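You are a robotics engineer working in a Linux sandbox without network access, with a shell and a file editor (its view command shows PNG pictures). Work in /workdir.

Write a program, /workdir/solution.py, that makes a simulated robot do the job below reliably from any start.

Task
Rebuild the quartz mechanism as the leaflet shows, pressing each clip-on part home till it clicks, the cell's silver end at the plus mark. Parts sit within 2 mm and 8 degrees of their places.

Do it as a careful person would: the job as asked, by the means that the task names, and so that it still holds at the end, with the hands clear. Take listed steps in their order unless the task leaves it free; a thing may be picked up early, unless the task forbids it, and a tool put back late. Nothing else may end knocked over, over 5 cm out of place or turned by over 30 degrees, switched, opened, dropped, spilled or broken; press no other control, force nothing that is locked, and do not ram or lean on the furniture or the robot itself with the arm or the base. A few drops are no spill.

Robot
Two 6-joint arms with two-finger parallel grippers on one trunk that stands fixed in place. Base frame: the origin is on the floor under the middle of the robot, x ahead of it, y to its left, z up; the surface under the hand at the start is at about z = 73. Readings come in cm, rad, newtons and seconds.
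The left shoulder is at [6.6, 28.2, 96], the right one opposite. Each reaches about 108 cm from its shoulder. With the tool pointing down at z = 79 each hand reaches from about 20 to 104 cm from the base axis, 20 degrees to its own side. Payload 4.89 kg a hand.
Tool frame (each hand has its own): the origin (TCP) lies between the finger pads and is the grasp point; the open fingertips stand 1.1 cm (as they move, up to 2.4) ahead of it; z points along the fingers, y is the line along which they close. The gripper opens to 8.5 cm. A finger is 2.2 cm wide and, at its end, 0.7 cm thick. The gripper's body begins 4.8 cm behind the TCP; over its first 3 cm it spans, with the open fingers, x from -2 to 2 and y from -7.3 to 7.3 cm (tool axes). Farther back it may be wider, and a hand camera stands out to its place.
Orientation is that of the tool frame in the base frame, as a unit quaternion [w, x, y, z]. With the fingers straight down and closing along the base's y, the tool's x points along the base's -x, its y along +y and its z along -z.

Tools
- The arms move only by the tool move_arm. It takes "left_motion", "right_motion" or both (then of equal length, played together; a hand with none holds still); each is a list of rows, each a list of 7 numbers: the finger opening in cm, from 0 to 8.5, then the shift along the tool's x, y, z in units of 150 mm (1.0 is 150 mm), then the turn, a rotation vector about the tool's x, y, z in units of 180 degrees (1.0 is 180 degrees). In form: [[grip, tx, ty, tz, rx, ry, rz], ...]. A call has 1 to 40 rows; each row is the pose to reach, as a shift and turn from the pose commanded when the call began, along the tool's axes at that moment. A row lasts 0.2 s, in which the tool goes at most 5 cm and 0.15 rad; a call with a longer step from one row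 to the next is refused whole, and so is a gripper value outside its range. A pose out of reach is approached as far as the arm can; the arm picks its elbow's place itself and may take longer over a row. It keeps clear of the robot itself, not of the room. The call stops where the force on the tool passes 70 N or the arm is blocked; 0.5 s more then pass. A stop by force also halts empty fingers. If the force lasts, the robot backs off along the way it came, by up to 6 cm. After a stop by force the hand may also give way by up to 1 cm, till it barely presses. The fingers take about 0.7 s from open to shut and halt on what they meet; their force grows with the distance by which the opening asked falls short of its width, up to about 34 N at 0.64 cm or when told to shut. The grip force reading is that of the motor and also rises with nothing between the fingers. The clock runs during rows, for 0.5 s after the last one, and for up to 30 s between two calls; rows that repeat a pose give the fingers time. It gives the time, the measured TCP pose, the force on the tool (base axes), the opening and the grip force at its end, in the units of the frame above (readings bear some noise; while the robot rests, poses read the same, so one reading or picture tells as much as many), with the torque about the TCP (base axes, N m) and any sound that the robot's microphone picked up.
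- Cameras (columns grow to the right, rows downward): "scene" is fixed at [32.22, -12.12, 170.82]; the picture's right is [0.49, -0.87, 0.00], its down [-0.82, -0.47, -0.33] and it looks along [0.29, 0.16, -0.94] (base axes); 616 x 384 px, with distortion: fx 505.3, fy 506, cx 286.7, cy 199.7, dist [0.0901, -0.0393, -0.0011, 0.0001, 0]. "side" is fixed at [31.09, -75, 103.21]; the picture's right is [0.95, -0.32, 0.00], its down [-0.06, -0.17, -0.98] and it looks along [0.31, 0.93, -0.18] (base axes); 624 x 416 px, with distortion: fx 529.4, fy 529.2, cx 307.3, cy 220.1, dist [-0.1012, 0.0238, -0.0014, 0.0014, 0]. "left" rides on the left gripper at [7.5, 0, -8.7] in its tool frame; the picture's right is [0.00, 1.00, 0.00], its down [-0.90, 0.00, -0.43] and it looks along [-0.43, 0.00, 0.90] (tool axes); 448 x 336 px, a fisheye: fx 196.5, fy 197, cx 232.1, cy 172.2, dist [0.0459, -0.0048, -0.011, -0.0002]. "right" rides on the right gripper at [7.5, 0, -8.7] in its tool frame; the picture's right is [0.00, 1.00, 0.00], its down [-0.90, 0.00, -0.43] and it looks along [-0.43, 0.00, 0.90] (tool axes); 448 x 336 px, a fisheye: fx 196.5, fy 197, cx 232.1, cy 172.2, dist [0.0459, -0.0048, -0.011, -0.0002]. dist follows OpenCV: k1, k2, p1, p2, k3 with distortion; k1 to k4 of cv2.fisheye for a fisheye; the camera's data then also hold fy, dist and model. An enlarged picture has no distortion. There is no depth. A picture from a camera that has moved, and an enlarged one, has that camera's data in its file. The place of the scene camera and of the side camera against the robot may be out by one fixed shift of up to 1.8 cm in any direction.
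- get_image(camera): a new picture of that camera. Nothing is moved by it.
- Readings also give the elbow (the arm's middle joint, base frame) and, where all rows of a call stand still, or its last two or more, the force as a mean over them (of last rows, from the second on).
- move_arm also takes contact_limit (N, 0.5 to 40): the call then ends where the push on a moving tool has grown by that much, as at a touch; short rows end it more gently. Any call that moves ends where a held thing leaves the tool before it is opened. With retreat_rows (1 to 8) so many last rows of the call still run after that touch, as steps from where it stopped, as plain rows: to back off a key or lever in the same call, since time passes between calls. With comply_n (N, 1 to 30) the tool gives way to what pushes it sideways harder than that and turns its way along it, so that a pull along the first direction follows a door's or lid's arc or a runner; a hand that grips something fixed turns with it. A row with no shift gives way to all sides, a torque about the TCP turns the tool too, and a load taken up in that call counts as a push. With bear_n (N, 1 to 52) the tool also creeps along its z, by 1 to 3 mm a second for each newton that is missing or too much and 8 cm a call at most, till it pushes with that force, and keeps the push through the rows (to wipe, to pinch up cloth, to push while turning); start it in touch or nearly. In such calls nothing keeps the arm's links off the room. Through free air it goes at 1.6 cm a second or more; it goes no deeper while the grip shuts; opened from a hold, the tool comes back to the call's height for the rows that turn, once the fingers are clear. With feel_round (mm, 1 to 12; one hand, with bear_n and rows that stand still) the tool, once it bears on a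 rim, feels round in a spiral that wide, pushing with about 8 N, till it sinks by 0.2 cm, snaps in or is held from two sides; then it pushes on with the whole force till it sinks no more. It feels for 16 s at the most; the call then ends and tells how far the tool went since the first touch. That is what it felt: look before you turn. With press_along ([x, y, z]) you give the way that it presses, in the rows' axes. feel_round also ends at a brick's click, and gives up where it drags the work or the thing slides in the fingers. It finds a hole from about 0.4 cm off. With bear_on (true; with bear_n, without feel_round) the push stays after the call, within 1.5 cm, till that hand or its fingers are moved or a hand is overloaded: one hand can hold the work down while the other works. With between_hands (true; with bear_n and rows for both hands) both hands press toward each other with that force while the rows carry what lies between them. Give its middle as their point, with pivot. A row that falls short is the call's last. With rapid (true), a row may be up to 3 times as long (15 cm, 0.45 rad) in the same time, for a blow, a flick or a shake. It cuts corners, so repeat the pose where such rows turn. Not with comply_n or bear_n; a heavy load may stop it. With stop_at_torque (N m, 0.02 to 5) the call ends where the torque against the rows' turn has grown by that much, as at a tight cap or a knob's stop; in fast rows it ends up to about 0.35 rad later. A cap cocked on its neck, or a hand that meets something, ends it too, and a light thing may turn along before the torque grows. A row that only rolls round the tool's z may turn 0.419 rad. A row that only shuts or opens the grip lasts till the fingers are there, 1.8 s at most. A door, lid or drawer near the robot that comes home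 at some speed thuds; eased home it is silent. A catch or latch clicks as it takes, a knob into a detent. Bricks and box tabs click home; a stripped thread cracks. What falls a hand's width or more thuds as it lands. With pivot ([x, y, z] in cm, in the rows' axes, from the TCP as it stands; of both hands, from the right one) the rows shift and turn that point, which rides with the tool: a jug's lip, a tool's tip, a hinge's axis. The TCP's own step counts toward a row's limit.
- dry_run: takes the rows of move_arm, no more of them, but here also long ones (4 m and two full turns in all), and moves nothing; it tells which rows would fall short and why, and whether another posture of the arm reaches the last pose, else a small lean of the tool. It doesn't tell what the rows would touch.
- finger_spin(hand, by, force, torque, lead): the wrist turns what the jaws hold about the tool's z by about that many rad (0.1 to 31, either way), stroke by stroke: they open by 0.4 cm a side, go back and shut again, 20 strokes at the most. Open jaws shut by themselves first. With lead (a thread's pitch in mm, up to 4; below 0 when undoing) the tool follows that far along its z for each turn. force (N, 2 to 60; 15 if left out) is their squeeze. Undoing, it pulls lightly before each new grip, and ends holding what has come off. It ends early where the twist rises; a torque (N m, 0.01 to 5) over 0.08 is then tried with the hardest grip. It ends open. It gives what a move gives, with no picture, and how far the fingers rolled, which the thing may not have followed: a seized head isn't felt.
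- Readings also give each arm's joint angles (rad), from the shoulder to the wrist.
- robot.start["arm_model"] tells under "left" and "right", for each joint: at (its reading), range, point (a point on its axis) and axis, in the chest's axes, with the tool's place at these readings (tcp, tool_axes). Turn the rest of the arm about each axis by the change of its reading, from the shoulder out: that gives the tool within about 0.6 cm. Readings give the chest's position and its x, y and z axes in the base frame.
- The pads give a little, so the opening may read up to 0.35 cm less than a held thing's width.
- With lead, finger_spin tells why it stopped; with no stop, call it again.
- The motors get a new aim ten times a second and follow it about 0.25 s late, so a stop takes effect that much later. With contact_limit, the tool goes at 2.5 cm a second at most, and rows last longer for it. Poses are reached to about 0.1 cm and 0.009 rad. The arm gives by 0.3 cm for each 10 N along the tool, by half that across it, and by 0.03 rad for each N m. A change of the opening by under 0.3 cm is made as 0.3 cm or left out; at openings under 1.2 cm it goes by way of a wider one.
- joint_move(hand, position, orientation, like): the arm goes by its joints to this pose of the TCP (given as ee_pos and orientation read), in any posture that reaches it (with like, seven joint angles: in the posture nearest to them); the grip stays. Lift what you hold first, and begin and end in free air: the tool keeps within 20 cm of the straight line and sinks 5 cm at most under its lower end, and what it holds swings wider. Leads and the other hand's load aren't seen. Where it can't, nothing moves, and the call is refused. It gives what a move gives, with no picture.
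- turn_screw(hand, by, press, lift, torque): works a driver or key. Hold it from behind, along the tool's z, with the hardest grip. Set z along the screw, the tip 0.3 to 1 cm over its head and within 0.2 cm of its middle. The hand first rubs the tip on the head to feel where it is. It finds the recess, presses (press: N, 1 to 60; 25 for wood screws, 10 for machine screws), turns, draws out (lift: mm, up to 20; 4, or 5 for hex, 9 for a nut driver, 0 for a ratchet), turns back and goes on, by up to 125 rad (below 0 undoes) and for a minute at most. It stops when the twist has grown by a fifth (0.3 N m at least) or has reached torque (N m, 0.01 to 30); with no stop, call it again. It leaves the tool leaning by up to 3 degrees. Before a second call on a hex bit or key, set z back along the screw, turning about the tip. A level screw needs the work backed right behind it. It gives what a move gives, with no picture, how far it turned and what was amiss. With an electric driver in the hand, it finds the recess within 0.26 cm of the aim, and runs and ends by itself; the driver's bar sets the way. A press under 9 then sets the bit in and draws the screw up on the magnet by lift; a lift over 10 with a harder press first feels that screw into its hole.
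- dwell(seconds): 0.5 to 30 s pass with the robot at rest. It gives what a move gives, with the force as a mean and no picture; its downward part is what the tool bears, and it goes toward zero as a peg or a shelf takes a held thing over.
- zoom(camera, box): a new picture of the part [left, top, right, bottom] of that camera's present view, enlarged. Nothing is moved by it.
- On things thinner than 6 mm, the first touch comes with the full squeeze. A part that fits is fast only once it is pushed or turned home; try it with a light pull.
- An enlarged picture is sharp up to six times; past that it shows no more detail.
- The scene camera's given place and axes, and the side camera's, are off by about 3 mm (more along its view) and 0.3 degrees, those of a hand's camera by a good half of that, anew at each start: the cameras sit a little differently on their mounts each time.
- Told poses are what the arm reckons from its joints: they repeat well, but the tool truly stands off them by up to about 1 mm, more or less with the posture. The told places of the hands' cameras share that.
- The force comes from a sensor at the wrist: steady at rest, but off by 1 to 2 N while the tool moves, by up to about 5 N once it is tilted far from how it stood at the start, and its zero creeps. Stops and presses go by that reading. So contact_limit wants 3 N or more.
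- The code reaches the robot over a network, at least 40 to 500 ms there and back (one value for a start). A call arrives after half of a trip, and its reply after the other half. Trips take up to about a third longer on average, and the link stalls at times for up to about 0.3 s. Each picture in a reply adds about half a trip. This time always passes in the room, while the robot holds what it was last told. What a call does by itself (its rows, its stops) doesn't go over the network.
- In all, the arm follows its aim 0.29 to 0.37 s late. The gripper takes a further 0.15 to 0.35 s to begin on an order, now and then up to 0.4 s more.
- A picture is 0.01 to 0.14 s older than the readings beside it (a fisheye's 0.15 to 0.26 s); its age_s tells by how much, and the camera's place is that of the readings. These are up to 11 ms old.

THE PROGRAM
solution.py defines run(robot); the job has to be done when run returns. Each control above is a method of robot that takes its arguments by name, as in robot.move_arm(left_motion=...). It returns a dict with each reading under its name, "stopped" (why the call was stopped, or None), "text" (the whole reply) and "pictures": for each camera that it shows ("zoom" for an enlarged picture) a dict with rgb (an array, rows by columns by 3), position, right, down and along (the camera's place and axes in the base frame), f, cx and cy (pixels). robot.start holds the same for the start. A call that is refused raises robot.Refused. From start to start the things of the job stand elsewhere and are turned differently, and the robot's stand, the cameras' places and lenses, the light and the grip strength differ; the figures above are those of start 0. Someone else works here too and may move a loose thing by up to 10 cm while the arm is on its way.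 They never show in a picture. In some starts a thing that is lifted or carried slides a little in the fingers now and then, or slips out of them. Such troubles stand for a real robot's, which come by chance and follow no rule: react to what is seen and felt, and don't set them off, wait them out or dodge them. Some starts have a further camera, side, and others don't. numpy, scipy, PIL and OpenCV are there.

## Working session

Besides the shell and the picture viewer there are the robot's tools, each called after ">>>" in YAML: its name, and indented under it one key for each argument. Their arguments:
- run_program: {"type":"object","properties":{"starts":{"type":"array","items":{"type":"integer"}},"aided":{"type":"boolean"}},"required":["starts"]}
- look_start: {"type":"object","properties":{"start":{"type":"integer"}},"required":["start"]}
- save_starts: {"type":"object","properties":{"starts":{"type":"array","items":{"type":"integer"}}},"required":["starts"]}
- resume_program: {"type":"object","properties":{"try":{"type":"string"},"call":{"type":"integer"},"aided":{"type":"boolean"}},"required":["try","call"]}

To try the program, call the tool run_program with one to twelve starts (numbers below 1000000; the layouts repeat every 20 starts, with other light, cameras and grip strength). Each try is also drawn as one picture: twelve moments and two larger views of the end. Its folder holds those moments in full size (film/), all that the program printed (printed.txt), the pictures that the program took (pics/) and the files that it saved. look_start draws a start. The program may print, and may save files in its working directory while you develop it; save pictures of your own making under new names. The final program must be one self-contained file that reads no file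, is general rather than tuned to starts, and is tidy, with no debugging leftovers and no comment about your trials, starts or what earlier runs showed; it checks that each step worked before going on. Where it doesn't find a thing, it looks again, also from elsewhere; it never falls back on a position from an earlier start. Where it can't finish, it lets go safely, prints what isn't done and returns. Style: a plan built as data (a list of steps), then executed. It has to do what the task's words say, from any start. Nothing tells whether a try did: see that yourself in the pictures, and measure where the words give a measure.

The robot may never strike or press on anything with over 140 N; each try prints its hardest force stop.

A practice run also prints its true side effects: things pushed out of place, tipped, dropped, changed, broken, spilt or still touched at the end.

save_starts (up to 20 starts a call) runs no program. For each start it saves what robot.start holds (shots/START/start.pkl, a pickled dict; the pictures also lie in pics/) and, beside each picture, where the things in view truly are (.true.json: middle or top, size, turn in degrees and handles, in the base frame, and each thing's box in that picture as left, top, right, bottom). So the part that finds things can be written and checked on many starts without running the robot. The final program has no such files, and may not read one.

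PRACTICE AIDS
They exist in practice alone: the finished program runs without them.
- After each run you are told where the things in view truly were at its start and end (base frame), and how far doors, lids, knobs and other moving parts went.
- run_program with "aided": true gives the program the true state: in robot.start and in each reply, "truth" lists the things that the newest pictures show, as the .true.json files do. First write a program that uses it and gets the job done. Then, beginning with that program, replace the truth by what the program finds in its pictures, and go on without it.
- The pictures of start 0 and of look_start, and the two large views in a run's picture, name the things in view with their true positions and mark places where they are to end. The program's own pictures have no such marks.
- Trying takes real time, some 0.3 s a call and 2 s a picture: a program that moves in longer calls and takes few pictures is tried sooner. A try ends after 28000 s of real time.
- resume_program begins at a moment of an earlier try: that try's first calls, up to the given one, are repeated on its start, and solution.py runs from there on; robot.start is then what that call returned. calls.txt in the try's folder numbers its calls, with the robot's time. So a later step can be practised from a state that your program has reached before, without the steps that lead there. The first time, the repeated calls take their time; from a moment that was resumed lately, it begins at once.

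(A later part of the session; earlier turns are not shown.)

```bash
cd /workdir && cat src/head.py src/a_geometry.py src/e_parts.py
```

```text
"""Rebuilds the quartz mechanism, part by part, in the order of its leaflet.

The hand cameras find the parts by colour, then measure them by fitting edge models: where each
lies, how it sits in the fingers and where its seat is. The last millimetres go by feel.
"""

import re
from collections import Counter, namedtuple
from itertools import chain, product

import cv2
import numpy as np
from numpy.linalg import inv, norm
from scipy.spatial import ConvexHull, KDTree
from scipy.spatial.transform import Rotation
# ---------------------------------------------------------------- geometry

UP = np.array([0, 0, 1.0])


def pose(x=0.0, y=0.0, z=0.0, yaw=0.0):
    """A 4 x 4 pose: a turn about z, then a shift."""
    c, s = np.cos(yaw), np.sin(yaw)
    return np.array([[c, -s, 0, x], [s, c, 0, y], [0, 0, 1, z], [0, 0, 0, 1.0]])


def twist(shift=(0, 0, 0), turn=(0, 0, 0)):
    """A pose from a shift and a rotation vector."""
    T = np.eye(4)
    T[:3, :3] = Rotation.from_rotvec(turn).as_matrix()
    T[:3, 3] = shift
    return T


def untwist(T):
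    """The shift and the rotation vector of a pose, as six numbers."""
    return np.concatenate([T[:3, 3], Rotation.from_matrix(T[:3, :3]).as_rotvec()])


def carry(T, points):
    return np.asarray(points, float) @ T[:3, :3].T + T[:3, 3]


def about(point, turn):
    """A turn about a point."""
    return twist(point, turn) @ twist(-np.asarray(point, float))


def plumbed(T, axis, point):
    """The pose, turned about a point so that an axis points straight up."""
    return about(point, unit(np.cross(axis, UP)) * np.arccos(np.clip(axis[2], -1, 1))) @ T


def above(T, height):
    return pose(z=max(height - T[2, 3], 0)) @ T


def yaw_of(T):
    return np.arctan2(T[1, 0], T[0, 0])


def wrap(angle, period=2 * np.pi):
    return (angle + period / 2) % period - period / 2


def unit(v):
    return v / (np.linalg.norm(v, axis=-1, keepdims=True) + 1e-12)


def cross2(a, b):
    return a[..., 0] * b[..., 1] - a[..., 1] * b[..., 0]


def lattice(*spans, step):
    """Points that fill a box, given as the two ends along each axis."""
    lines = [np.linspace(a, b, 1 + int(np.ceil((b - a) / step))) for a, b in spans]
    return np.stack(np.meshgrid(*lines), axis=-1).reshape(-1, len(spans))


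def line_edge(a, b, step):
    """Points and tangents along a straight edge, its ends left out."""
    a, b = np.asarray(a, float), np.asarray(b, float)
    n = max(1, int(np.linalg.norm(b - a) / step + 0.3))
    along = (np.arange(n)[:, None] + 0.7) / (n + 0.4)
    return np.hstack([a + along * (b - a), np.tile(unit(b - a), (n, 1))])


def ring_edge(x, y, r, z, step):
    """Points and tangents round a level circle."""
    a = np.linspace(0, 2 * np.pi, max(8, int(2 * np.pi * r / step + 0.3)), endpoint=False)
    c, s = np.cos(a), np.sin(a)
    return np.column_stack([x + r * c, y + r * s, z + 0 * a, -s, c, 0 * a])


def within_layer(points, eye, z0, z1):
    """The ends, in plan, of each line of sight's stretch between two heights."""
    way = eye - points
    rise = np.where(np.abs(way[:, 2]) < 1e-9, 1e-9, way[:, 2])
    t = np.sort([(z0 - points[:, 2]) / rise, (z1 - points[:, 2]) / rise], axis=0).clip(0, 1)
    a, b = (points[:, :2] + k[:, None] * way[:, :2] for k in t)
    return a, b, t[1] > t[0]


SKIN = 0.012


class Prism:
    """An upright prism. Its outline runs anticlockwise; holes are (x, y, r)."""

    def __init__(self, outline, z0, z1, holes=(), foot=True):
        self.outline, self.z0, self.z1 = np.array(outline, float), z0, z1
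        self.holes, self.foot = holes, foot
        self.sides = np.roll(self.outline, -1, axis=0) - self.outline
        inward = unit(self.sides)[:, ::-1] * [-1, 1]
        self.core = self.outline + SKIN * (inward + np.roll(inward, 1, axis=0))

    def edges(self, eye, step):
        face = self.z1 if eye[2] > self.z0 else self.z0
        found = [ring_edge(x, y, r, face, step) for x, y, r in self.holes]
        for a, side in zip(self.outline, self.sides):
            for z in (self.z0, self.z1) if self.foot and self.z1 > self.z0 else (face,):
                found.append(line_edge([*a, z], [*(a + side), z], step))
            if self.z1 - self.z0 > 0.35:
                found.append(line_edge([*a, self.z0], [*a, self.z1], step))
        return np.vstack(found)

    def crest(self, step):
        return np.vstack([np.linspace([*a, self.z1], [*(a + side), self.z1], 2 + int(norm(side) / step))
                          for a, side in zip(self.outline, self.sides)])

    def face(self, step):
        points = lattice(*zip(self.outline.min(axis=0), self.outline.max(axis=0)), (self.z1, self.z1), step=step)
        return points[self.covers(points) & (self.z1 > self.z0)]

    def covers(self, plan):
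        """Which of these points in plan lie inside the outline."""
        p, q = self.core, np.roll(self.core, -1, axis=0)
        x, y = plan[:, :1], plan[:, 1:2]
        at = p[:, 0] + (y - p[:, 1]) * (q[:, 0] - p[:, 0]) / (q[:, 1] - p[:, 1] + 1e-12)
        return (((p[:, 1] > y) != (q[:, 1] > y)) & (x < at)).sum(axis=1) % 2 == 1

    def hides(self, points, eye):
        if self.z1 <= self.z0:
            return np.zeros(len(points), bool)
        a, b, met = within_layer(points, eye, self.z0 + SKIN, self.z1 - SKIN)
        met &= (np.maximum(a, b) > self.core.min(axis=0)).all(axis=1)
        met &= (np.minimum(a, b) < self.core.max(axis=0)).all(axis=1)
        a, b = a[met, None], b[met, None]
        p, q = self.core, np.roll(self.core, -1, axis=0)
        crossed = ((cross2(b - a, p - a) * cross2(b - a, q - a) < 0)
                   & (cross2(q - p, a - p) * cross2(q - p, b - p) < 0))
        met[met] = crossed.any(axis=1) | self.covers(a[:, 0])
        return met


def box(x0, x1, y0, y1, z0, z1, **more):
    return Prism([(x0, y0), (x1, y0), (x1, y1), (x0, y1)], z0, z1, **more)


class Post:
    """An upright cylinder, or a cone if its top has another radius; rims: which are seen."""

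    def __init__(self, x, y, r, z0, z1, top=None, bore=None, rims=(0, 1)):
        self.at, self.r, self.z0, self.z1 = np.array([x, y], float), r, z0, z1
        self.top, self.bore, self.rims = top or r, bore, rims

    def edges(self, eye, step):
        ends = [(self.r, self.z0), (self.top, self.z1)]
        found = [ring_edge(*self.at, *ends[k], step) for k in self.rims]
        if self.bore:
            found.append(ring_edge(*self.at, self.bore, self.z1, step))
        way = eye[:2] - self.at
        r_at_eye = self.r + (self.top - self.r) * (eye[2] - self.z0) / (self.z1 - self.z0)
        if np.hypot(*way) > 1.2 * abs(r_at_eye):
            for sign in (-1, 1):
                a = np.arctan2(way[1], way[0]) + sign * np.arccos(r_at_eye / np.hypot(*way))
                out = np.array([np.cos(a), np.sin(a)])
                found.append(line_edge(*([*(self.at + r * out), z] for r, z in ends), step))
        return np.vstack(found or [np.zeros((0, 6))])

    def crest(self, step):
        return np.vstack([ring_edge(*self.at, self.r + (self.top - self.r) * share,
                                    self.z0 + (self.z1 - self.z0) * share, step)[:, :3]
                          for share in np.linspace(0, 1, 2 + int((self.z1 - self.z0) / 0.5))])

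    def face(self, step):
        points = lattice((-self.top, self.top), (-self.top, self.top), (0, 0), step=step)
        return points[norm(points, axis=1) < self.top] + (*self.at, self.z1)

    def hides(self, points, eye):
        a, b, met = within_layer(points, eye, self.z0 + SKIN, self.z1 - SKIN)
        t = (((self.at - a) * (b - a)).sum(axis=1) / (((b - a) ** 2).sum(axis=1) + 1e-12)).clip(0, 1)
        gap = np.linalg.norm(a + t[:, None] * (b - a) - self.at, axis=1)
        return met & (gap < min(self.r, self.top) - SKIN)


class Turned:
    """A solid in a pose of its own."""

    def __init__(self, solid, T):
        self.solid, self.T = solid, T

    def edges(self, eye, step):
        found = self.solid.edges(carry(inv(self.T), eye), step)
        return np.hstack([carry(self.T, found[:, :3]), found[:, 3:] @ self.T[:3, :3].T])

    def crest(self, step):
        return carry(self.T, self.solid.crest(step))

    def face(self, step):
        return carry(self.T, self.solid.face(step))

    def hides(self, points, eye):
        return self.solid.hides(carry(inv(self.T), points), carry(inv(self.T), eye))


class Lines:
    """Straight edges that hide nothing."""

    def __init__(self, ends):
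        self.ends = ends

    def edges(self, eye, step):
        return np.vstack([line_edge(a, b, step) for a, b in self.ends])

    def hides(self, points, eye):
        return np.zeros(len(points), bool)


def hidden(points, eye, things):
    """Which points the things, given as (solids, pose), hide from the eye."""
    out = np.zeros(len(points), bool)
    for solids, T in things:
        back = inv(T)
        local, local_eye = carry(back, points), carry(back, eye)
        for solid in solids:
            out |= solid.hides(local, local_eye)
    return out
# ---------------------------------------------------------------- how each part is held and seated

def tips(x, y, z, heading, pitch=0.0, roll=0.0):
    """A place for the point between the fingertips; heading is the camera's side, in degrees."""
    return pose(x, y, z, np.radians(heading)) @ twist(turn=np.radians([roll, pitch, 0]))


def hand_at(fingertips, gap):
    return fingertips @ pose(z=tip_depth(gap))


# seat: its place in the housing. grip: the fingertips in its own frame. width: between the pads.
# entry: how far over its seat it first meets its pins or slot. teeth: how many a round part has.
# push: where shut fingers can press it. clips: whether it clicks home. drop: how far over its seat
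# it is let go. hang: how it turns between the pads. backed: the housing has to be held against it.
Part = namedtuple("Part", "seat grip width entry teeth push clips drop hang backed",
                  defaults=(None, None, False, 0.03, np.eye(4), False))


def gear(name, heading, teeth, hub):
    x, y, z = ARBORS[name]
    return Part(pose(x, y, z), tips(0, 0, hub, heading), 0.56, (3.4 if name == "green gear" else 1.8) - z, teeth)


def contact(side):
    return Part(pose(side * 2.692, 3.351), tips(0, 0.3, 1.36, -90), 0.128, 0.485, clips=True,
                push=tips(side * 0.33, 0, 1.8, -90), hang=about((0, 0, 1.55), (0, -side * 0.085, 0)))


PARTS = {
    "stator plate": Part(pose(-3.9, -1.475), tips(0, 1.2, 0.195, -90, 25), 0.96, 0.81, drop=0.62),
    "rotor": gear("rotor", -50, 0, 0.68),
    "copper coil": Part(pose(-3.9, -1.475, 0.145), tips(0, 0.6, 0.45, -90), 1.0, 0.67),
    "circuit card": Part(pose(-0.7, 0.661), tips(2.15, 0, 0.85, 180), 0.166, 0.485, clips=True,
                         push=tips(0, 0.4, 1.85, 180)),
    "white gear": gear("white gear", -128, 40, 0.55),
    "yellow gear": gear("yellow gear", -52, 46, 0.55),
    "blue gear": gear("blue gear", -58, 43, 0.52),
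    "green gear": gear("green gear", -160, 26, 0.28),
    "red gear": gear("red gear", -60, 49, 0.28),
    "bridge plate": Part(pose(*BRIDGE_MIDDLE, 1.935), tips(0.6, -1.2, -0.4, -90), 7.6, 0.43, clips=True,
                         push=tips(0.4, -0.2, 0.296, -90)),
    "silver contact": contact(-1),
    "gold contact": contact(1),
    "smoky cover": Part(pose(0, -1.8, RIM), tips(0, 0, 0.7, 0), 5.88, 0.71, clips=True, push=tips(0, 0, 2.1, -90)),
    "hanger plate": Part(pose(0, 5.397), tips(0, 0.8, -0.55, -90), 3.0, 0.6, clips=True, backed=True,
                         push=tips(0, 1.05, 0.135, -90)),
    "setting wheel": Part(pose(2.9, -0.337, 2.62), tips(0, 0, 0.2, -90), 1.5, 0.78, teeth=0, clips=True,
                          push=tips(0, 0, 1.13, -90)),
    "red cell": Part(pose(0, 3.351, 0.6), tips(0, 0, 0.2, 0), 1.44, 0.9, clips=True, push=tips(0, 0, 1.44, -90)),
}
LOOSE = ["red cell", "yellow gear", "white gear", "setting wheel", "rotor", "smoky cover"]


def phases(name, T):
    """The pose, turned through the ways in which a gear's teeth may stand."""
    teeth = PARTS[name].teeth
    return [T @ pose(yaw=2 * np.pi * k / 5 / teeth) for k in range(5)] if teeth else [T]
```

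```bash
cd /workdir && cat src/b_models.py src/c_fitting.py
```

```text
# ---------------------------------------------------------------- shapes, in cm
# The housing's frame: x to the plus mark, y to the cell, z up from its floor.

def peg(x, y, r, z0, z1, tip=0.05):
    return [Post(x, y, r, z0, z1 - 0.21, rims=(0,)), Post(x, y, r, z1 - 0.21, z1, top=tip, rims=(1,))]


def socket(x0, x1, y0, y1, wall_x, wall_y, z0=0.0, z1=0.485):
    return [box(x0 - wall_x, x1 + wall_x, y0 - wall_y, y1 + wall_y, z0, z1), box(x0, x1, y0, y1, z1, z1)]


ARBORS = {"rotor": (-2.7, -2.5, 0.0), "white gear": (-1.7, -1.309, 0.294),
          "yellow gear": (-0.269, -2.309, 0.514), "blue gear": (0.992, -1.248, 0.735),
          "red gear": (2.302, -2.558, 0.956), "green gear": (2.9, -0.337, 0.956)}
PILLARS = [(-2.0, -4.0), (4.0, -4.0), (-0.3, -0.1)]
FLOOR_HEIGHT = 1.47
RIM = 0.39


def housing_shape():
    arm, bar = 0.357, 0.07
    plus = np.array([(arm, -bar), (arm, bar), (bar, bar)])
    plus = np.vstack([plus @ pose(yaw=k * np.pi / 2)[:2, :2].T for k in range(4)])
    shape = [box(-5.04, 5.04, -4.752, 4.836, RIM, RIM), box(-4.813, 4.813, -4.525, 4.609, RIM, RIM),
             box(-4.813, 4.813, 0.95, 1.106, 0, 0.4), box(-1.39, 1.39, 4.836, 5.867, 0, 0),
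             Prism(plus + (3.897, 3.428), 0, 0), box(-4.242, -3.58, 3.469, 3.787, 0, 0)]
    shape += socket(-2.653, 1.253, 0.534, 0.789, 0.19, 0.166)
    for name, (x, y, z) in ARBORS.items():
        shape += peg(x, y, 0.122, z, 3.4 if name == "green gear" else 1.8, 0.04)
        shape += [Post(x, y, 0.28, 0, z)] if z else []
    for x, y in PILLARS:
        shape += [Post(x, y, 0.3, 0, 1.935)] + peg(x, y, 0.147, 1.935, 2.365)
    shape += peg(-3.9, -3.0, 0.149, 0, 0.814) + peg(-3.9, 0.05, 0.149, 0, 0.814)
    for side in (-1, 1):
        shape += peg(side * 4.63, -4.33, 0.197, 0, 1.1, 0.08) + peg(side * 4.63, 0.73, 0.197, 0, 1.1, 0.08)
        shape += peg(side * 0.8, 5.397, 0.175, 0, 0.604)
        shape += socket(*sorted((side * 2.583, side * 2.801)), 2.709, 3.993, 0.185, 0.202)
        clip = sorted((side * 1.514, side * 1.888))
        shape += [box(*clip, 2.314, 2.576, 0, 1.245), box(*clip, 4.126, 4.389, 0, 1.245),
                  box(*clip, 2.576, 4.126, 0, 0.49)]
    return shape


def gear_shape(teeth, tip, height):
    angles = (np.arange(teeth)[:, None] + [-0.44, -0.17, 0.17, 0.44]) * 2 * np.pi / teeth
    outline = np.dstack([np.cos(angles), np.sin(angles)]) * (tip - np.array([[0.11], [0], [0], [0.11]]))
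    return [Prism(outline.reshape(-1, 2), 0, 0.135, foot=False),
            Post(0, 0, 0.28, 0.4 if height > 1 else 0.15, height, bore=0.14, rims=(1,))]


BRIDGE = [(-2.4, -4.4), (-1.6, -4.4), (-0.8, -3), (2, -3.3), (3.6, -4.4), (4.4, -4.4), (4.4, -3.6),
          (0.2, 0.3), (-0.8, 0.3), (-2.2, -0.9), (-3.2, -2.2), (-3.2, -2.9)]
BRIDGE_MIDDLE = np.array([0.0, -2.05])
COVER_HOLE = np.array([2.89, 1.46])


def bridge_shape():
    holes = [(*(at - BRIDGE_MIDDLE), 0.2) for at in np.array(PILLARS)]
    bumps = [Post(*(at[:2] - BRIDGE_MIDDLE), 0.24, 0.266, 0.296, rims=(1,))
             for at in np.array(list(ARBORS.values())[:5])]
    return [Prism(BRIDGE - BRIDGE_MIDDLE, 0, 0.266, holes)] + bumps


HOUSING = housing_shape()
SHAPES = {
    "stator plate": [Prism([(-0.476, -1.906), (1.939, -1.906), (1.939, -0.148), (0.482, -0.148),
                            (0.482, 1.94), (-0.476, 1.94)], 0, 0.145,
                           [(0, -1.525, 0.211), (0, 1.525, 0.211), (1.2, -1.025, 0.554)])],
    "rotor": [Post(0, 0, 0.453, 0, 0.184), Post(0, 0, 0.38, 0.184, 0.5, rims=()),
              Post(0, 0, 0.28, 0.5, 1.85, bore=0.14, rims=(1,))],
    "copper coil": [box(-0.486, 0.486, -1.917, 1.917, 0, 0.148, holes=[(0, -1.525, 0.2), (0, 1.525, 0.2)]),
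                    box(-0.5, 0.5, 1.047, 1.138, 0.148, 1.248), box(-0.5, 0.5, -1.138, -1.047, 0.148, 1.248)],
    "circuit card": [box(-1.9, 1.9, -0.083, 0.083, 0, 1.85)],
    "white gear": gear_shape(40, 1.26, 1.57),
    "yellow gear": gear_shape(46, 1.465, 1.36),
    "blue gear": gear_shape(43, 1.36, 1.14),
    "red gear": gear_shape(49, 1.56, 0.91),
    "green gear": gear_shape(26, 0.86, 0.92),
    "bridge plate": bridge_shape(),
    "silver contact": [box(-0.064, 0.064, -0.6, 0.6, 0.18, 1.8)],
    "gold contact": [box(-0.064, 0.064, -0.6, 0.6, 0.18, 1.8)],
    "smoky cover": [box(-5.03, 5.03, -2.925, 2.925, 0, 2.05, holes=[(*COVER_HOLE, 0.3)])],
    "hanger plate": [Prism([(-1.5, -0.5), (1.5, -0.5), (1.5, 1.4), (0.7, 2.5), (-0.7, 2.5), (-1.5, 1.4)],
                           0, 0.135, [(-0.8, 0, 0.224), (0.8, 0, 0.224), (0, 1.5, 0.425)])],
    "setting wheel": [Post(0, 0, 0.75, 0, 1.03), Post(0, 0, 0.75, 1.03, 1.13, top=0.65, rims=(1,))],
    "red cell": [Turned(post, twist((0, 0, 0.72), (0, np.pi / 2, 0))) for post in (
        Post(0, 0, 0.72, -2.42, 1.364), Post(0, 0, 0.72, 1.364, 2.42, rims=(1,)), Post(0, 0, 0.266, 2.42, 2.525))],
}

CONTACT_FOOT = [box(-0.064, 0.064, -0.6, 0.6, 0.18, 1.36)]
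DOME = Post(0, 1.23, 0.35, 0.064, 0.16, top=0.08, rims=(0,))


def ring(x, y, r, z):
    return Post(x, y, r, z - 0.001, z, rims=(1,))


def toothless(wheel, hub):
    r = norm(wheel.outline, axis=1).mean()
    return [Post(0, 0, r, 0, 0.135), ring(0, 0, r - 0.155, 0.137), ring(0, 0, 0.17, 0), hub,
            Post(0, 0, 0.38 if hub.z0 > 0.2 else 0.28, 0.135, hub.z0, rims=())]


def slot_plate(half, face, height, marks, yaw=0.0):
    """A plate that stands on its tapered foot, with marks on one face."""
    foot = Prism([(0.1 - half, 0), (half - 0.1, 0), (half, 0.18), (-half, 0.18)], -0.02, 0.02, foot=False)
    return [Turned(solid, pose(yaw=yaw) @ twist(turn=(np.pi / 2, 0, 0)))
            for solid in (box(-half, half, 0.18, height, -face, face), foot, *marks)]


# The parts as they look from any side.
ALL_ROUND = {
    **SHAPES,
    **{name: toothless(*shape) for name, shape in SHAPES.items() if "gear" in name},
    **{name: SHAPES[name] + [ring(0, 0, 0.17, 0)] for name in ("rotor", "setting wheel")},
    "copper coil": SHAPES["copper coil"] + [
        Turned(Post(0, 0, 0.47, -1.04, 1.04, rims=()), twist((0, 0, 0.7), (np.pi / 2, 0, 0)))],
    "circuit card": slot_plate(1.9, 0.083, 1.9, [
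        Post(0.4, 1.15, 0.35, 0.083, 0.25, top=0.22, rims=(0,)),
        *(box(x, x + 0.3, 0.2, 0.7, 0.085, 0.085) for x in (-1.55, -1.05, 0.85, 1.35)),
        Turned(Post(0, 0, 0.13, -1.62, -0.8), twist((0, 1.35, 0.16), (0, np.pi / 2, 0)))]),
    "silver contact": slot_plate(0.6, 0.064, 1.8, [DOME], np.pi / 2),
    "gold contact": slot_plate(0.6, 0.064, 1.8, [DOME], -np.pi / 2),
}

# The boards hold these parts ready, on pegs or leaning in slots. Their frames lie on the table.
BOARDS = {
    "parts board": {"stator plate": (1.54, 5.47, 1.86), "copper coil": (-7.86, -0.94, 1.86),
                    "bridge plate": (-6.05, 5.01, 1.86), "hanger plate": (7.34, 4.15, 1.86),
                    "circuit card": (-2.71, -0.97, 1.0), "gold contact": (2.92, -1.0, 1.0),
                    "silver contact": (7.16, -1.0, 1.0)},
    "gear board": {"blue gear": (-5.5, 2.84, 1.86), "red gear": (5.5, 2.84, 1.86),
                   "green gear": (0.0, -2.75, 1.86)},
}
SLOTS = {"circuit card": socket(-1.99, 1.99, -0.15, 0.15, 0.39, 0.38, 0, 0.65),
         "gold contact": socket(-0.135, 0.135, -0.665, 0.665, 0.395, 0.4, 0, 0.65),
         "silver contact": socket(-0.135, 0.135, -0.665, 0.665, 0.395, 0.4, 0, 0.65)}
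JIG = [box(-7.2, 7.2, -5.35, 5.35, -FLOOR_HEIGHT, -0.9), box(-5.04, 5.04, -4.75, 4.84, -0.9, 0),
       *(box(x, x + 1.7, y, y + 1.7, -0.9, 0.1) for x in (-5.55, 3.85) for y in (-5.3, 3.6))]
SHAPES.update({
    "housing": HOUSING + JIG,
    "leaflet": [box(-21, 21, 0.58 * z, 0.58 * z + 1, z - 1, z) for z in np.arange(1, 28, 1.5)],
    "parts board": [box(-9.9, 9.9, -8.53, 8.53, 0, 1)]
    + [Post(x, y, 0.2, 1, 2.2) for x in (-6.35, -2.75) for y in (-5.0, -6.9)]
    + [box(*block, 1, 1.86) for block in (
        (-8.0, -3.35, 3.5, 6.1), (1.15, 1.92, 3.55, 6.5), (1.92, 2.65, 3.45, 4.62), (6.45, 8.25, 3.85, 6.05),
        (-8.17, -7.56, -2.45, 0.55), (-5.09, -0.33, -1.5, -0.44), (2.39, 3.45, -2.07, 0.07), (6.63, 7.69, -2.07, 0.07))],
    "gear board": [box(-8.1, 8.1, -5.48, 5.48, 0, 1)]
    + [Post(x, y, 0.28, 1, 2.7) for x in (-5.5, 0, 5.5) for y in (2.84, -2.75)],
})

# The hand's frame is the tool's, turned upright: z up, x toward the camera.
UPRIGHT = np.diag([1.0, -1, -1, 1])
PAD_HALF, PAD_THICK, PAD_LONG = 1.1, 0.662, 3.705


def tip_depth(gap):
    """How far below the hand's origin the fingers end; they swing on links."""
    return np.sqrt(5.715 ** 2 - (gap / 2 - 0.575) ** 2) - 3.236


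def finger_shape(gap):
    z, shape = -tip_depth(gap), []
    for side in (-1, 1):
        pad, back, link = (sorted(side * (gap / 2 + np.array(span)))
                           for span in ((-0.03, 0.72), (0.7, 1.35), (0.4, 2.2)))
        shape += [box(-PAD_HALF, PAD_HALF, *pad, z, z + PAD_LONG), box(-0.8, 0.8, *back, z + 0.6, z + PAD_LONG),
                  box(-1.4, 1.4, *link, z + PAD_LONG, z + 8)]
    return shape


def pad_lines(gap):
    """The edges of the pads that their hand's camera sees."""
    x, tip, ends = PAD_HALF, -tip_depth(gap), []
    low, end, top = tip + 0.65, tip + 0.315, tip + PAD_LONG
    for face, seam, back in np.outer((-1, 1), gap / 2 + np.array([0, 0.158, PAD_THICK])):
        ends += [((x, face, top), (x, back, top)), ((x, seam, low), (x, seam, top)),
                 ((x, back, low), (x, back, top)), ((-x, face, top), (-x, seam, top)),
                 ((x, face, top), (-x, face, top)), ((-x, face, low + 0.4), (-x, face, top)),
                 ((x, face, end), (x, back, end))]
    return [Lines(ends)]


def cloud(shape, T, step=0.12):
    """Points along the upper edges of a shape."""
    return carry(T, np.vstack([solid.crest(step) for solid in shape]))


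def surface(shape, T, step):
    """Points on the upper edges and faces of a shape."""
    return np.vstack([cloud(shape, T, min(step, 0.12)), *(carry(T, solid.face(step)) for solid in shape)])


def hand_blocks(shut, opened):
    """The room that a hand takes while its fingers move: (back, front, near, far, low, high) for each side."""
    tip = -tip_depth(shut)
    return [(-PAD_HALF, PAD_HALF, shut / 2, opened / 2 + 0.72, tip, tip + 3.2),
            (-0.8, 0.8, shut / 2, opened / 2 + 1.35, tip + 0.6, tip + 3.2),
            (-1.6, 1.6, -1, opened / 2 + 2.4, tip + 3.2, 4), (-2, 2, -1, 7.3, 4, 8), (-4, 4, -1, 4.5, 7.5, 18),
            (-6.5, 11, -1, 2, 7, 13), (-6.5, 6.5, -1, 6.5, 18, 24)]


def clearance(points, hand, shut, opened):
    """The room that points leave to a hand that comes along its axis and moves its fingers."""
    x, y, z = carry(inv(hand), points).T
    y, room = np.abs(y), np.inf
    for back, front, near, far, low, _ in hand_blocks(shut, opened):
        beyond = np.array([back - x, x - front, near - y, y - far, low - z])
        room = np.minimum(room, norm(beyond.clip(0), axis=0) + beyond.max(axis=0).clip(None, 0))
    return np.min(room, initial=np.inf)


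def radius_of(name):
    return norm(cloud(SHAPES[name], np.eye(4))[:, :2], axis=1).max()


EDGES = {name: np.vstack([cloud(shape, np.eye(4)), *(solid.edges(30 * UP + 20, 0.1)[:, :3] for solid in shape)])
         for name, shape in ALL_ROUND.items()}


def cloud_of(name, T):
    return carry(T, EDGES[name])


def ball_of(name):
    """The middle of a part, and how far it reaches from there."""
    middle = (EDGES[name].min(axis=0) + EDGES[name].max(axis=0)) / 2
    return middle, norm(EDGES[name] - middle, axis=1).max()
# ---------------------------------------------------------------- fitting shapes to pictures

Fit = namedtuple("Fit", "pose support")
BINS = 8


class View:
    """A picture without distortion, and where its camera stood."""

    def __init__(self, picture, camera, shades=()):
        self.rgb, self.camera, self.shades = picture["rgb"], camera, list(shades)
        self.finger_row, self.maps, self.up = np.inf, {}, UP
        self.f, self.centre = picture["f"], np.array([picture["cx"], picture["cy"]])
        self.eye, self.size = camera[:3, 3], np.array(self.rgb.shape[1::-1])
        self.smooth = cv2.GaussianBlur(self.rgb.astype(np.float32), (0, 0), 0.7)

    def project(self, points):
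        seen = carry(inv(self.camera), points)
        return self.f * seen[..., :2] / seen[..., 2:] + self.centre

    def shrunk(self, scale):
        rgb = cv2.resize(self.rgb, None, fx=scale, fy=scale, interpolation=cv2.INTER_AREA)
        cx, cy = (self.centre + 0.5) * scale - 0.5
        return View({"rgb": rgb, "f": self.f * scale, "cx": cx, "cy": cy}, self.camera, self.shades)

    def on_level(self, pixels, point):
        """Where the lines of sight through these pixels meet the level plane through a point."""
        flat = (np.asarray(pixels, float) - self.centre) / self.f
        way = np.concatenate([flat, np.ones_like(flat[..., :1])], axis=-1) @ self.camera[:3, :3].T
        return self.eye + way * ((point - self.eye) @ self.up) / (way @ self.up)[..., None]

    def inside(self, pixels, margin=0):
        return ((pixels > margin) & (pixels < self.size - 1 - margin)).all(axis=-1)

    def sample(self, pixels):
        return cv2.remap(self.smooth, pixels.astype(np.float32), None, cv2.INTER_CUBIC,
                         borderMode=cv2.BORDER_REPLICATE)

    def outline(self, shape, T, shades=(), spacing=5.0):
        """The shape's edges that this view sees, as points and tangents in the shape's frame."""
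        step = spacing * max(norm(self.eye - T[:3, 3]), 8) / self.f
        edges = np.vstack([solid.edges(carry(inv(T), self.eye), step) for solid in shape])
        edges = edges[self.inside(self.project(carry(T, edges[:, :3])), 6)]
        return edges[~hidden(carry(T, edges[:, :3]), self.eye, [(shape, T), *shades, *self.shades])]

    def trace(self, edges, T):
        """Pixels and normals of edges in the picture."""
        pixels = self.project(carry(T, edges[:, :3]))
        ahead = self.project(carry(T, edges[:, :3] + 1e-3 * edges[:, 3:]))
        return pixels, unit(ahead - pixels)[:, ::-1] * [1, -1]

    def edge_offsets(self, pixels, normals, reach):
        """How far along each normal the picture has an edge, and how clear that is (0 to 1)."""
        steps = np.arange(-reach - 1, reach + 1.01, 0.5)
        across = pixels[:, None] + steps[None, :, None] * normals[:, None]
        along = normals[:, None, ::-1] * [-1, 1]
        profile = sum(self.sample(across + k * along) for k in (-1.5, 0, 1.5)) / 3
        slope, steps = norm(profile[:, 2:] - profile[:, :-2], axis=2), steps[2:-2]
        left, middle, right = slope[:, :-2], slope[:, 1:-1], slope[:, 2:]
        peaks = middle * (middle >= left) * (middle > right) * np.exp(-(steps / reach) ** 2)
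        best = np.arange(len(peaks)), peaks.argmax(axis=1)
        a, b, c = left[best], middle[best], right[best]
        clear = np.clip((b / (profile.mean(axis=(1, 2)) + 20) - 0.03) / 0.12, 0, 1) * (peaks[best] > 0)
        return np.where(clear > 0, steps[best[1]] + 0.25 * (a - c) / (a - 2 * b + c - 1e-6), 0), clear

    def edge_maps(self, slack):
        """For each direction, how clearly an edge runs so within slack pixels of each pixel."""
        dx, dy = (cv2.Sobel(self.smooth, -1, *order) / 8 for order in ((1, 0), (0, 1)))
        light = cv2.blur(self.smooth.mean(axis=2), (9, 9)) + 20
        angles = np.arange(BINS) * np.pi / BINS
        slopes = np.array([norm(np.cos(a) * dx + np.sin(a) * dy, axis=2) / light for a in angles])
        whole = slopes.max(axis=0) + 1e-6
        maps = (slopes / whole) ** 8 * whole ** 2 / (whole ** 2 + 0.05 ** 2)
        disc = cv2.getStructuringElement(cv2.MORPH_ELLIPSE, (2 * slack + 1,) * 2)
        maps = [cv2.GaussianBlur(cv2.dilate(m.astype(np.float32), disc), (0, 0), 1.0) for m in maps]
        return [m - cv2.blur(m, (41, 41)) / 2 for m in maps]


def edge_scores(maps, pixels, normals, width, height):
    """How well these edges match the maps, for each shift to the right and down."""
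    bins = np.round(np.arctan2(normals[:, 1], normals[:, 0]) * BINS / np.pi).astype(int) % BINS
    return sum(maps[k][v:v + height, u:u + width] for k, (u, v) in zip(bins, np.round(pixels).astype(int))) / len(bins)


def search(shape, poses, view, radius, shades=(), slack=1):
    """Each pose, shifted on its level by up to radius to where it matches best; the best first."""
    span = int(np.ceil(radius * view.f / norm(view.eye - poses[0][:3, 3])))
    if slack not in view.maps:
        view.maps[slack] = view.edge_maps(slack)
    maps = [np.pad(m, span) for m in view.maps[slack]]
    found = []
    for T in poses:
        edges = view.outline(shape, T, shades)
        if len(edges) < 8:
            found.append(Fit(T, -1.0))
            continue
        pixels, normals = view.trace(edges[::1 + len(edges) // 250], T)
        score = edge_scores(maps, pixels, normals, 2 * span + 1, 2 * span + 1)
        shift = np.array(np.unravel_index(score.argmax(), score.shape))[::-1] - span
        middle = carry(T, edges[:, :3].mean(axis=0))
        moved = view.on_level(view.project(middle) + shift, middle) - middle
        found.append(Fit(twist(moved) @ T, float(score.max())))
    return sorted(found, key=lambda match: -match.support)


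def apart(edges, eye, spacing):
    """Those edges that are not seen in the same place as another."""
    across = np.cross(edges[:, :3], unit(eye))
    return edges[np.unique(np.round(across / spacing), axis=0, return_index=True)[1]]


def search_all_round(shape, middle, size, views, places, count):
    """The shape in so many chance turns, each with its middle at the place where all views match best."""
    pad, centre, outlines, found = 90, places.mean(axis=0), {}, []
    maps = [np.pad(view.edge_maps(1), ((0, 0), (pad, pad), (pad, pad))) for view in views]
    spots = [np.round(view.project(places).clip(-30, view.size + 30)).astype(int) + pad for view in views]
    windows = [(spot.min(axis=0), np.ptp(spot, axis=0) + 1, spot - spot.min(axis=0)) for spot in spots]
    for turn in Rotation.random(count).as_rotvec():
        T, score = twist(centre, turn) @ twist(-middle), 0
        for view, edge_maps, (corner, extent, spot) in zip(views, maps, windows):
            eye = carry(inv(T), view.eye)
            side = tuple(np.round(6 * unit(eye - middle)))
            if side not in outlines:
                edges = np.vstack([solid.edges(eye, size / 12) for solid in shape])
                outlines[side] = apart(edges[~hidden(edges[:, :3], eye, [(shape, np.eye(4))])], eye, size / 6)
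            pixels, normals = view.trace(outlines[side], T)
            scores = edge_scores(edge_maps, pixels - view.project(centre) + corner, normals, *extent)
            score = score + (scores[spot[:, 1], spot[:, 0]] - 0.25) * len(pixels)
        found.append(Fit(twist(places[score.argmax()] - centre) @ T, score.max()))
    return sorted(found, key=lambda match: -match.support)


def best_of(fits):
    return max(fits, key=lambda match: match.support)


def fit(shape, T, views, play, shades=(), reaches=(6, 4, 3, 2.5, 2, 2), prior=None, frame=None):
    """The pose at which the shape's edges lie on the pictures'.

    It may leave the prior pose by about play (three shifts, three turns), reckoned in the given
    frame. The support is the share of the edges that the pictures bear out.
    """
    prior = T if prior is None else prior
    frame = prior if frame is None else frame
    local = inv(frame) @ prior
    state, stiffness = untwist(inv(frame) @ T @ inv(local)), np.maximum(play, 1e-5) ** -2.0
    for count, reach in enumerate(reaches):
        if count % 3 == 0:
            outlines = [(view, view.outline(shape, T, shades)) for view in views]
            outlines = [(view, edges) for view, edges in outlines if len(edges)]
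        if not outlines:
            return Fit(T, 0.0)
        slopes, offsets, clear = [], [], []
        for view, edges in outlines:
            pixels, normals = view.trace(edges, T)
            seen = carry(inv(view.camera) @ T, edges[:, :3])
            pull = np.column_stack([normals, -(normals * seen[:, :2]).sum(axis=1) / seen[:, 2]])
            pull = view.f / seen[:, 2:] * pull @ view.camera[:3, :3].T @ frame[:3, :3]
            lever = carry(inv(frame) @ T, edges[:, :3]) - state[:3]
            slopes.append(np.hstack([pull, np.cross(lever, pull)]))
            for kept, more in zip((offsets, clear), view.edge_offsets(pixels, normals, reach)):
                kept.append(more)
        slopes, offsets, clear = np.vstack(slopes), np.concatenate(offsets), np.concatenate(clear)
        change = np.zeros(6)
        for _ in range(4):
            weights = clear / (1 + ((offsets - slopes @ change) / (0.3 * reach)) ** 2) ** 2 / 4
            change = np.linalg.solve(slopes.T @ (slopes * weights[:, None]) + np.diag(stiffness),
                                     slopes.T @ (weights * offsets) - stiffness * state)
        state = state + change
        T = frame @ twist(state[:3], state[3:]) @ local
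    borne_out = np.minimum(3 * clear, 1) * (np.abs(offsets - slopes @ change) < 0.9)
    return Fit(T, float(borne_out.mean()))
```

```bash
cd /workdir && cat src/d_hand.py src/f_finding.py
```

```text
# ---------------------------------------------------------------- one arm and its camera

TABLE, SHOULDER = 73.0, 96.0


class Trouble(Exception):
    """A step that did not work out."""


def camera_pose(picture):
    axes = np.column_stack([picture["right"], picture["down"], picture["along"]])
    return twist(picture["position"], Rotation.from_matrix(axes).as_rotvec())


class Hand:
    """Poses are those of the upright hand frame: `at` as measured, `aim` as commanded."""

    def __init__(self, robot, side):
        self.robot, self.side, self.sign = robot, side, 1 if side == "left" else -1
        self.grip, self.idle, self.clicked = 8.5, np.zeros(3), False
        self.read(robot.start)
        self.aim = self.at
        self.lens = robot.start["pictures"][side]
        self.mount = inv(self.at) @ camera_pose(self.lens)
        self.pivot = np.array(robot.start["arm_model"][side]["point"][0][:2])

    def read(self, reply):
        w, x, y, z = reply[self.side + "_orientation"]
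        self.at = twist(reply[self.side + "_ee_pos"], Rotation.from_quat([x, y, z, w]).as_rotvec()) @ UPRIGHT
        self.gap = max(reply[self.side + "_finger_gap"], 0.0)
        self.force = np.array(reply.get(self.side + "_mean force", reply[self.side + "_contact_force"])) - self.idle

    def send(self, poses, **options):
        """One call through these poses. Tells why it was stopped, if it was."""
        steps = [untwist(UPRIGHT @ inv(self.aim) @ T @ UPRIGHT) for T in poses]
        rows = [[float(v) for v in (self.grip, *step[:3] / 15, *step[3:] / np.pi)] for step in steps]
        reply = self.robot.move_arm(**{self.side + "_motion": rows}, **options)
        self.read(reply)
        for sound in re.findall("snap|click|pop", "".join(re.findall("(?m)^heard.*", reply["text"].lower()))):
            self.clicked = sound != "pop"
        self.aim = self.at if reply["stopped"] else poses[-1]
        if self.grip and "left the tool" in (reply["stopped"] or ""):
            self.grip = min(self.grip + 0.4, 8.5)
        return reply["stopped"]

    def posture(self, T):
        """The wrist's turn at a pose, from the middle of its range, and its first joint as seen from the shoulder."""
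        x, y, z = carry(T, (0, 0, 24.2)) - (*self.pivot, SHOULDER)
        pan = np.arctan2(y, x) + self.sign * np.arcsin(min(13.4 / np.hypot(x, y), 1))
        c, s = np.cos(pan), np.sin(pan)
        link = unit(np.array([[0, 0, c], [0, 0, s], [-c, -s, 0]]) @ T[:3, 2])
        joint = (x, y, z) - 10 * link
        return np.arctan2(link @ T[:3, 1], -link @ T[:3, 0]), (joint[:2] @ (c, s), joint[2])

    def twist_of(self, T):
        return self.posture(T)[0]

    def reaches(self, T):
        """Whether the arm can come to a pose along the hand's axis, with its wrist well over the table."""
        (turn, (near, height)), (_, joint) = self.posture(T), self.posture(T @ pose(z=7))
        return (abs(turn) < 2.93 and SHOULDER + height > TABLE + 9
                and min(np.hypot(near, height), np.hypot(*joint)) > 21 and np.hypot(*joint) < 80.5)

    def line(self, start, end, step=4.5):
        """Poses along a straight line; the wrist turns through the middle of its range."""
        turn = wrap(yaw_of(end) - yaw_of(start))
        if abs(turn) > 0.3 or norm(end[:3, 3] - start[:3, 3]) > 6:
            turn += 2 * np.pi * np.round((self.twist_of(end) - self.twist_of(start) - turn) / (2 * np.pi))
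        shift = end[:3, 3] - start[:3, 3]
        lean = untwist(inv(start) @ pose(yaw=-turn) @ end)[3:]
        count = int(np.ceil(max(norm(shift) / step, (abs(turn) + norm(lean)) / 0.145, 1)))
        poses = []
        for share in np.arange(1, count + 1) / count:
            T = pose(yaw=share * turn) @ start @ twist(turn=share * lean)
            T[:3, 3] = start[:3, 3] + share * shift
            poses.append(T)
        return poses

    def go(self, *stations, grip=None, step=4.5, rest=0):
        """Through free air by way of these poses. At a rest the readings are taken as the truth."""
        self.grip = self.grip if grip is None else grip
        poses = [self.aim]
        for T in stations:
            poses += self.line(poses[-1], T, step) if not np.allclose(T, poses[-1]) else []
        poses = (poses[1:] or poses) + poses[-1:] * rest
        while poses:
            turned = [norm(untwist(inv(self.aim) @ T)[3:]) > 2.8 for T in poses[:40]] + [True]
            batch, poses = poses[:turned.index(True)], poses[turned.index(True):]
            stopped = self.send(batch)
            if stopped or norm(self.at[:3, 3] - batch[-1][:3, 3]) > 0.8:
                self.aim = self.at
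                raise Trouble(stopped or f"the {self.side} arm fell short")
        if rest:
            miss = untwist(inv(self.aim) @ self.at)
            trust = 1.0 if norm(miss[:3]) > 0.17 else 0.5
            self.aim = self.aim @ twist(trust * miss[:3], trust * miss[3:])
            self.idle, self.force = self.idle + self.force, np.zeros(3)

    def settle(self, T, within=0.08, **options):
        """To a pose in free air, once more if the arm comes to rest too far from it."""
        for _ in range(3):
            self.go(T, rest=2, **options)
            if norm(self.at[:3, 3] - T[:3, 3]) <= within:
                return

    def lower(self, T, limit=4.0):
        """Slowly to a pose, or till it touches. Tells whether it did."""
        return self.send(self.line(self.aim, T, 0.45), contact_limit=limit)

    def rise(self, height, rest=0):
        """Straight up, slowly at first."""
        slowly = self.line(self.aim, pose(z=0.6) @ self.aim, 0.3)
        self.go(*slowly, pose(z=height) @ self.aim, step=2.0, rest=rest)

    def bear(self, force):
        """Leans on what it touches with about this force."""
        for _ in range(3):
            if self.force[2] < force - 1.5:
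                self.send([pose(z=(self.force[2] - force) / 28) @ self.aim] * 3)

    def press(self, force):
        """Down in small steps till a click, or till the push reaches this force. Then it eases off."""
        start = self.at[2, 3]
        for _ in range(int(force / 5) + 3):
            if self.clicked or self.force[2] > force or self.at[2, 3] < start - 0.6:
                break
            if self.send([twist((*(0.012 * self.force[:2]), -0.25)) @ self.aim] * 3):
                break
        self.send(self.line(self.aim, twist(self.at[:3, 3] - self.aim[:3, 3] + (0, 0, 0.02)) @ self.aim) * 2)

    def fingers(self, grip):
        self.grip = grip
        self.send([self.aim] * 2)

    def let_go(self):
        """Opens just enough to leave a thing where it is."""
        held = self.gap
        for more in (0.4, 0.7, 1.2):
            self.fingers(min(max(held + more, 0.25 + more), 8.5))
            if self.gap > held + 0.15:
                return
        raise Trouble(f"the {self.side} hand did not open")

    def holds(self, width):
        return self.grip <= width and max(width - 0.36, 0.06) < self.gap < width + 0.16

    def pixels(self, points):
        """Where points in the base frame lie in the whole fisheye picture."""
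        seen, k = carry(inv(self.at @ self.mount), points), self.lens["dist"]
        off = norm(seen[..., :2], axis=-1, keepdims=True) + 1e-9
        angle = np.arctan2(off, seen[..., 2:])
        bent = angle * np.polyval([*k[::-1], 1], angle ** 2)
        return seen[..., :2] / off * bent * (self.lens["f"], self.lens["fy"]) + (self.lens["cx"], self.lens["cy"])

    def look(self, point, radius):
        """An enlarged picture of what lies within radius of the point."""
        size = np.array(self.lens["rgb"].shape[1::-1])
        distance = norm(np.asarray(point) - (self.at @ self.mount)[:3, 3])
        half = np.clip(self.lens["f"] * np.arctan(radius / distance), 30, 110)
        middle = np.clip(self.pixels(point), half, size - half)
        reply = self.robot.zoom(camera=self.side, box=[float(v) for v in (*middle - half, *middle + half)])
        view = View(reply["pictures"]["zoom"], self.at @ self.mount, [(finger_shape(self.gap), self.at)])
        view.finger_row = view.project(carry(self.at, (PAD_HALF + 0.1, 0, -0.1 - tip_depth(self.gap))))[1]
        return view

    def calibrate(self):
        """Finds the camera's true place on its mount from the pads it sees. Tells whether it did."""
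        view = self.look(carry(self.at, (0, 0, -0.8)), 2.3)
        view.shades = []
        way = unit(self.at[:3, 3] - view.eye)
        starts = [twist(far * way) @ self.at for far in np.arange(-1.2, 1.3, 0.2)]
        fits = [fit(pad_lines(self.gap + error), start.pose, [view], [0.5] * 3 + [0.003] * 3,
                    reaches=(8, 6, 4, 3, 2, 2), prior=self.at)
                for start in search(pad_lines(self.gap), starts, view, 1.2, slack=2)[:2]
                for error in np.arange(-0.08, 0.085, 0.01)]
        enough = max(best_of(fits).support - 0.03, 0.85)
        offsets = [untwist(inv(self.at) @ found.pose) for found in fits if found.support > enough]
        if offsets:
            self.mount = inv(twist(*np.mean(offsets, axis=0).reshape(2, 3))) @ self.mount
        return bool(offsets)
# ---------------------------------------------------------------- finding things on the table

CELLS, CORNER, PLAN_SIZE = 6.0, np.array([24.0, -42.0]), (456, 564)
LAYERS = (0.15, 1.1, 2.1)

# Brightness, redness and blueness, as logarithms relative to the table's wood.
TINTS = {"wood": (0, 0, 0), "smoke": (-0.35, 0.05, 0), "white": (0.4, -0.2, 0.28), "dark": (-0.65, -0.18, 0.26),
         "yellow": (0.2, -0.09, -0.34), "blue": (0.1, -0.43, 0.56), "green": (-0.1, -0.55, -0.06),
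         "red": (-0.1, 0.5, 0.25), "copper": (-0.45, 0.42, -0.38)}
TINT_SPREAD = np.array([0.13, 0.06, 0.06], np.float32)


def disc(r):
    return ring_edge(0, 0, r, 0, r / 3)[:, :2]


def oblong(x0, x1, y0, y1):
    return box(x0, x1, y0, y1, 0, 0).outline


# How things look from above: patches of tint, how high they lie over the thing's foot, and the
# turns to try, in degrees.
Mark = namedtuple("Mark", "patches height turns")
ANY_TURN, FACING = range(0, 360, 10), range(-130, -49, 2)
MARKS = {
    "housing": Mark([("dark", oblong(-5, 5, -4.75, 4.8)), ("white", oblong(-7.2, -5.3, -5.3, 5.3)),
                     ("white", oblong(5.3, 7.2, -5.3, 5.3))], 0, FACING),
    "leaflet": Mark([("white", oblong(-21, 21, 0, 0.8)), ("wood", oblong(-21, 21, -2, -0.3)),
                     ("wood", oblong(-24, -21.3, 0, 1)), ("wood", oblong(21.3, 24, 0, 1))], 0.15, FACING),
    "stator plate": Mark([("white", SHAPES["stator plate"][0].outline)], 0.15, ANY_TURN),
    "copper coil": Mark([("copper", oblong(-0.45, 0.45, -1.05, 1.05))], 0.6, ANY_TURN[:18]),
    "bridge plate": Mark([("dark", SHAPES["bridge plate"][0].outline)], 0.25, ANY_TURN),
    "hanger plate": Mark([("white", SHAPES["hanger plate"][0].outline)], 0.15, ANY_TURN),
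    "blue gear": Mark([("blue", disc(1.3))], 0.15, [0]),
    "red gear": Mark([("red", disc(1.5))], 0.15, [0]),
    "green gear": Mark([("green", disc(0.8))], 0.15, [0]),
    "red cell": Mark([("red", oblong(-2.42, 1.36, -0.7, 0.7)), ("white", oblong(1.4, 2.45, -0.6, 0.6))],
                     1.0, ANY_TURN),
    "yellow gear": Mark([("yellow", disc(1.4))], 0.15, [0]),
    "white gear": Mark([("white", disc(1.2))], 0.15, [0]),
    "setting wheel": Mark([("dark", disc(0.78))], 1.0, [0]),
    "rotor": Mark([("dark", disc(0.38))], 1.0, [0]),
    "smoky cover": Mark([("smoke", oblong(-5.03, 5.03, -2.94, 2.94))], 1.5, range(0, 180, 6)),
}


BENCH = oblong(-70, 35, -24, 50)  # its top, from the jig that is fixed on it


def board_mark(board, names):
    """A board looks like the parts that are still on it."""
    patches = [(tint, outline + at[:2]) for name, at in BOARDS[board].items() if name in names and name in MARKS
               for tint, outline in MARKS[name].patches]
    return Mark(patches, 2.1, FACING)


def colours(view):
    r, g, b = np.log(view.smooth + 4).transpose(2, 0, 1)
    return np.dstack([(r + g + b) / 3, r - g, b - g])


def tint_shares(views):
    """How much each pixel looks like each tint, for those views of one camera that show enough of the table."""
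    hues = np.vstack([colours(view)[::4, ::4, 1:].reshape(-1, 2) for view in views])
    hue = np.median(hues[(np.abs(hues - (0.24, -0.28)) < (0.15, 0.18)).all(axis=1)], axis=0)
    for view in views:
        colour = colours(view)
        wood = (np.abs(colour[..., 1:] - hue) < (0.08, 0.1)).all(axis=2)
        if wood.mean() > 0.08:
            wood &= colour[..., 0] > np.percentile(colour[wood, 0], 90) - 0.5
            colour -= np.median(colour[wood], axis=0)
            light, weight = (cv2.blur(np.float32(m), (201, 201)) for m in (colour[..., 0] * wood, wood))
            colour[..., 0] -= light / (weight + 0.05)
            misfit = (((colour[:, :, None] - np.float32(list(TINTS.values()))) / TINT_SPREAD) ** 2).sum(axis=3)
            shares = np.exp((misfit.min(axis=2, keepdims=True) - misfit) / 2)
            yield view, shares / shares.sum(axis=2, keepdims=True)


def stencil(outlines, size, origin):
    """The share of each cell of a plan that these outlines cover."""
    image = np.zeros(size, np.uint8)
    for outline in outlines:
        corners = np.round((outline * CELLS + origin)[:, ::-1] * 16).astype(np.int32)
        cv2.fillPoly(image, [corners], 255, cv2.LINE_8, 4)
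    return np.float32(image / 255)


def mean_under(image, mask):
    return cv2.filter2D(image, -1, mask / mask.sum(), borderType=cv2.BORDER_CONSTANT).clip(0, 1)


class TablePlan:
    """The tints of the table as seen from above, at several heights; all views agree at the true one."""

    def __init__(self, *cameras):
        cells = np.dstack(np.meshgrid(*map(np.arange, PLAN_SIZE), indexing="ij")) / CELLS + CORNER
        seen = [pair for views in cameras for pair in tint_shares(views)]
        self.views, self.layers = sum(cameras, []), []
        for height in LAYERS:
            points = np.dstack([cells, np.full(PLAN_SIZE, TABLE + height)])
            total = np.zeros((*PLAN_SIZE, len(TINTS)), np.float32)
            for view, shares in seen:
                pixels = view.project(points)
                clear = view.inside(pixels) & (pixels[..., 1] < view.finger_row)
                column, row = np.round(pixels[clear]).astype(int).T
                total[clear] += view.f * shares[row, column]
            total /= total.sum(axis=2, keepdims=True) + 1e-6
            self.layers.append(dict(zip(TINTS, total.transpose(2, 0, 1).copy())))

    def scores(self, mark, turn):
        """How well the mark, turned so, fits at each place: (the height of its foot, scores) for each layer."""
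        half = int(max(norm(outline, axis=1).max() for _, outline in mark.patches) * CELLS) + 8
        tints = [tint for tint, _ in mark.patches]
        masks = [stencil([outline @ pose(yaw=turn)[:2, :2].T], (2 * half + 1,) * 2, half)
                 for _, outline in mark.patches]
        near, far = (cv2.dilate(sum(masks), cv2.getStructuringElement(cv2.MORPH_ELLIPSE, (k, k))) > 0
                     for k in (3, 11))
        for height, layer in zip(LAYERS, self.layers):
            if height > mark.height - 0.5:
                shares = [np.sqrt(mean_under(layer[tint], mask)) for tint, mask in zip(tints, masks)]
                if "wood" in tints:
                    score = shares[0] * np.mean(shares[1:], axis=0) ** 2
                else:
                    ground = layer["wood"] + layer["smoke"] * ("smoke" not in tints)
                    score = np.mean(shares, axis=0) ** 2 * mean_under(ground, np.float32(far & ~near))
                yield TABLE + max(round(height - mark.height), 0), score

    def find(self, mark, count=1):
        """The poses at which the mark fits best, each with a score from 0 to 1."""
        best, stance = np.zeros(PLAN_SIZE, np.float32), np.zeros((*PLAN_SIZE, 2))
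        for turn in np.radians(mark.turns):
            for foot, score in self.scores(mark, turn):
                stance[score > best], best = (foot, turn), np.maximum(best, score)
        found = []
        for _ in range(count):
            cell = np.unravel_index(best.argmax(), PLAN_SIZE)
            found.append(Fit(pose(*(np.array(cell) / CELLS + CORNER), *stance[cell]), float(best[cell])))
            cv2.circle(best, (int(cell[1]), int(cell[0])), int(2 * CELLS), 0, -1)
        return found

    def likeness(self, shape, T):
        """How well the views bear out the edges of a shape that stands about there."""
        supports = []
        for view in self.views:
            pixel = view.project(carry(T, (0, 0, 0.5)))
            if view.inside(pixel, 15) and pixel[1] < view.finger_row - 10:
                start = search(shape, [T], view, 0.7)[0].pose
                supports.append(fit(shape, start, [view], [0.3, 0.3, 0.05, 0, 0, 0.1], reaches=(3, 2, 2)).support)
        return np.mean(supports or [0.4])

    def region(self, outlines, T):
        return stencil([outline @ T[:2, :2].T + T[:2, 3] for outline in outlines], PLAN_SIZE, -CORNER * CELLS)

    def keep_to(self, outline, T):
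        """Forgets all that lies outside an outline."""
        inside = self.region([outline], T)
        for layer in self.layers:
            for image in layer.values():
                image *= inside

    def erase(self, outlines, T):
        """Makes what has been accounted for look like bare wood."""
        gone = cv2.dilate(self.region(outlines, T), np.ones((7, 7))) > 0
        for layer in self.layers:
            for tint, image in layer.items():
                image[gone] = tint == "wood"
```

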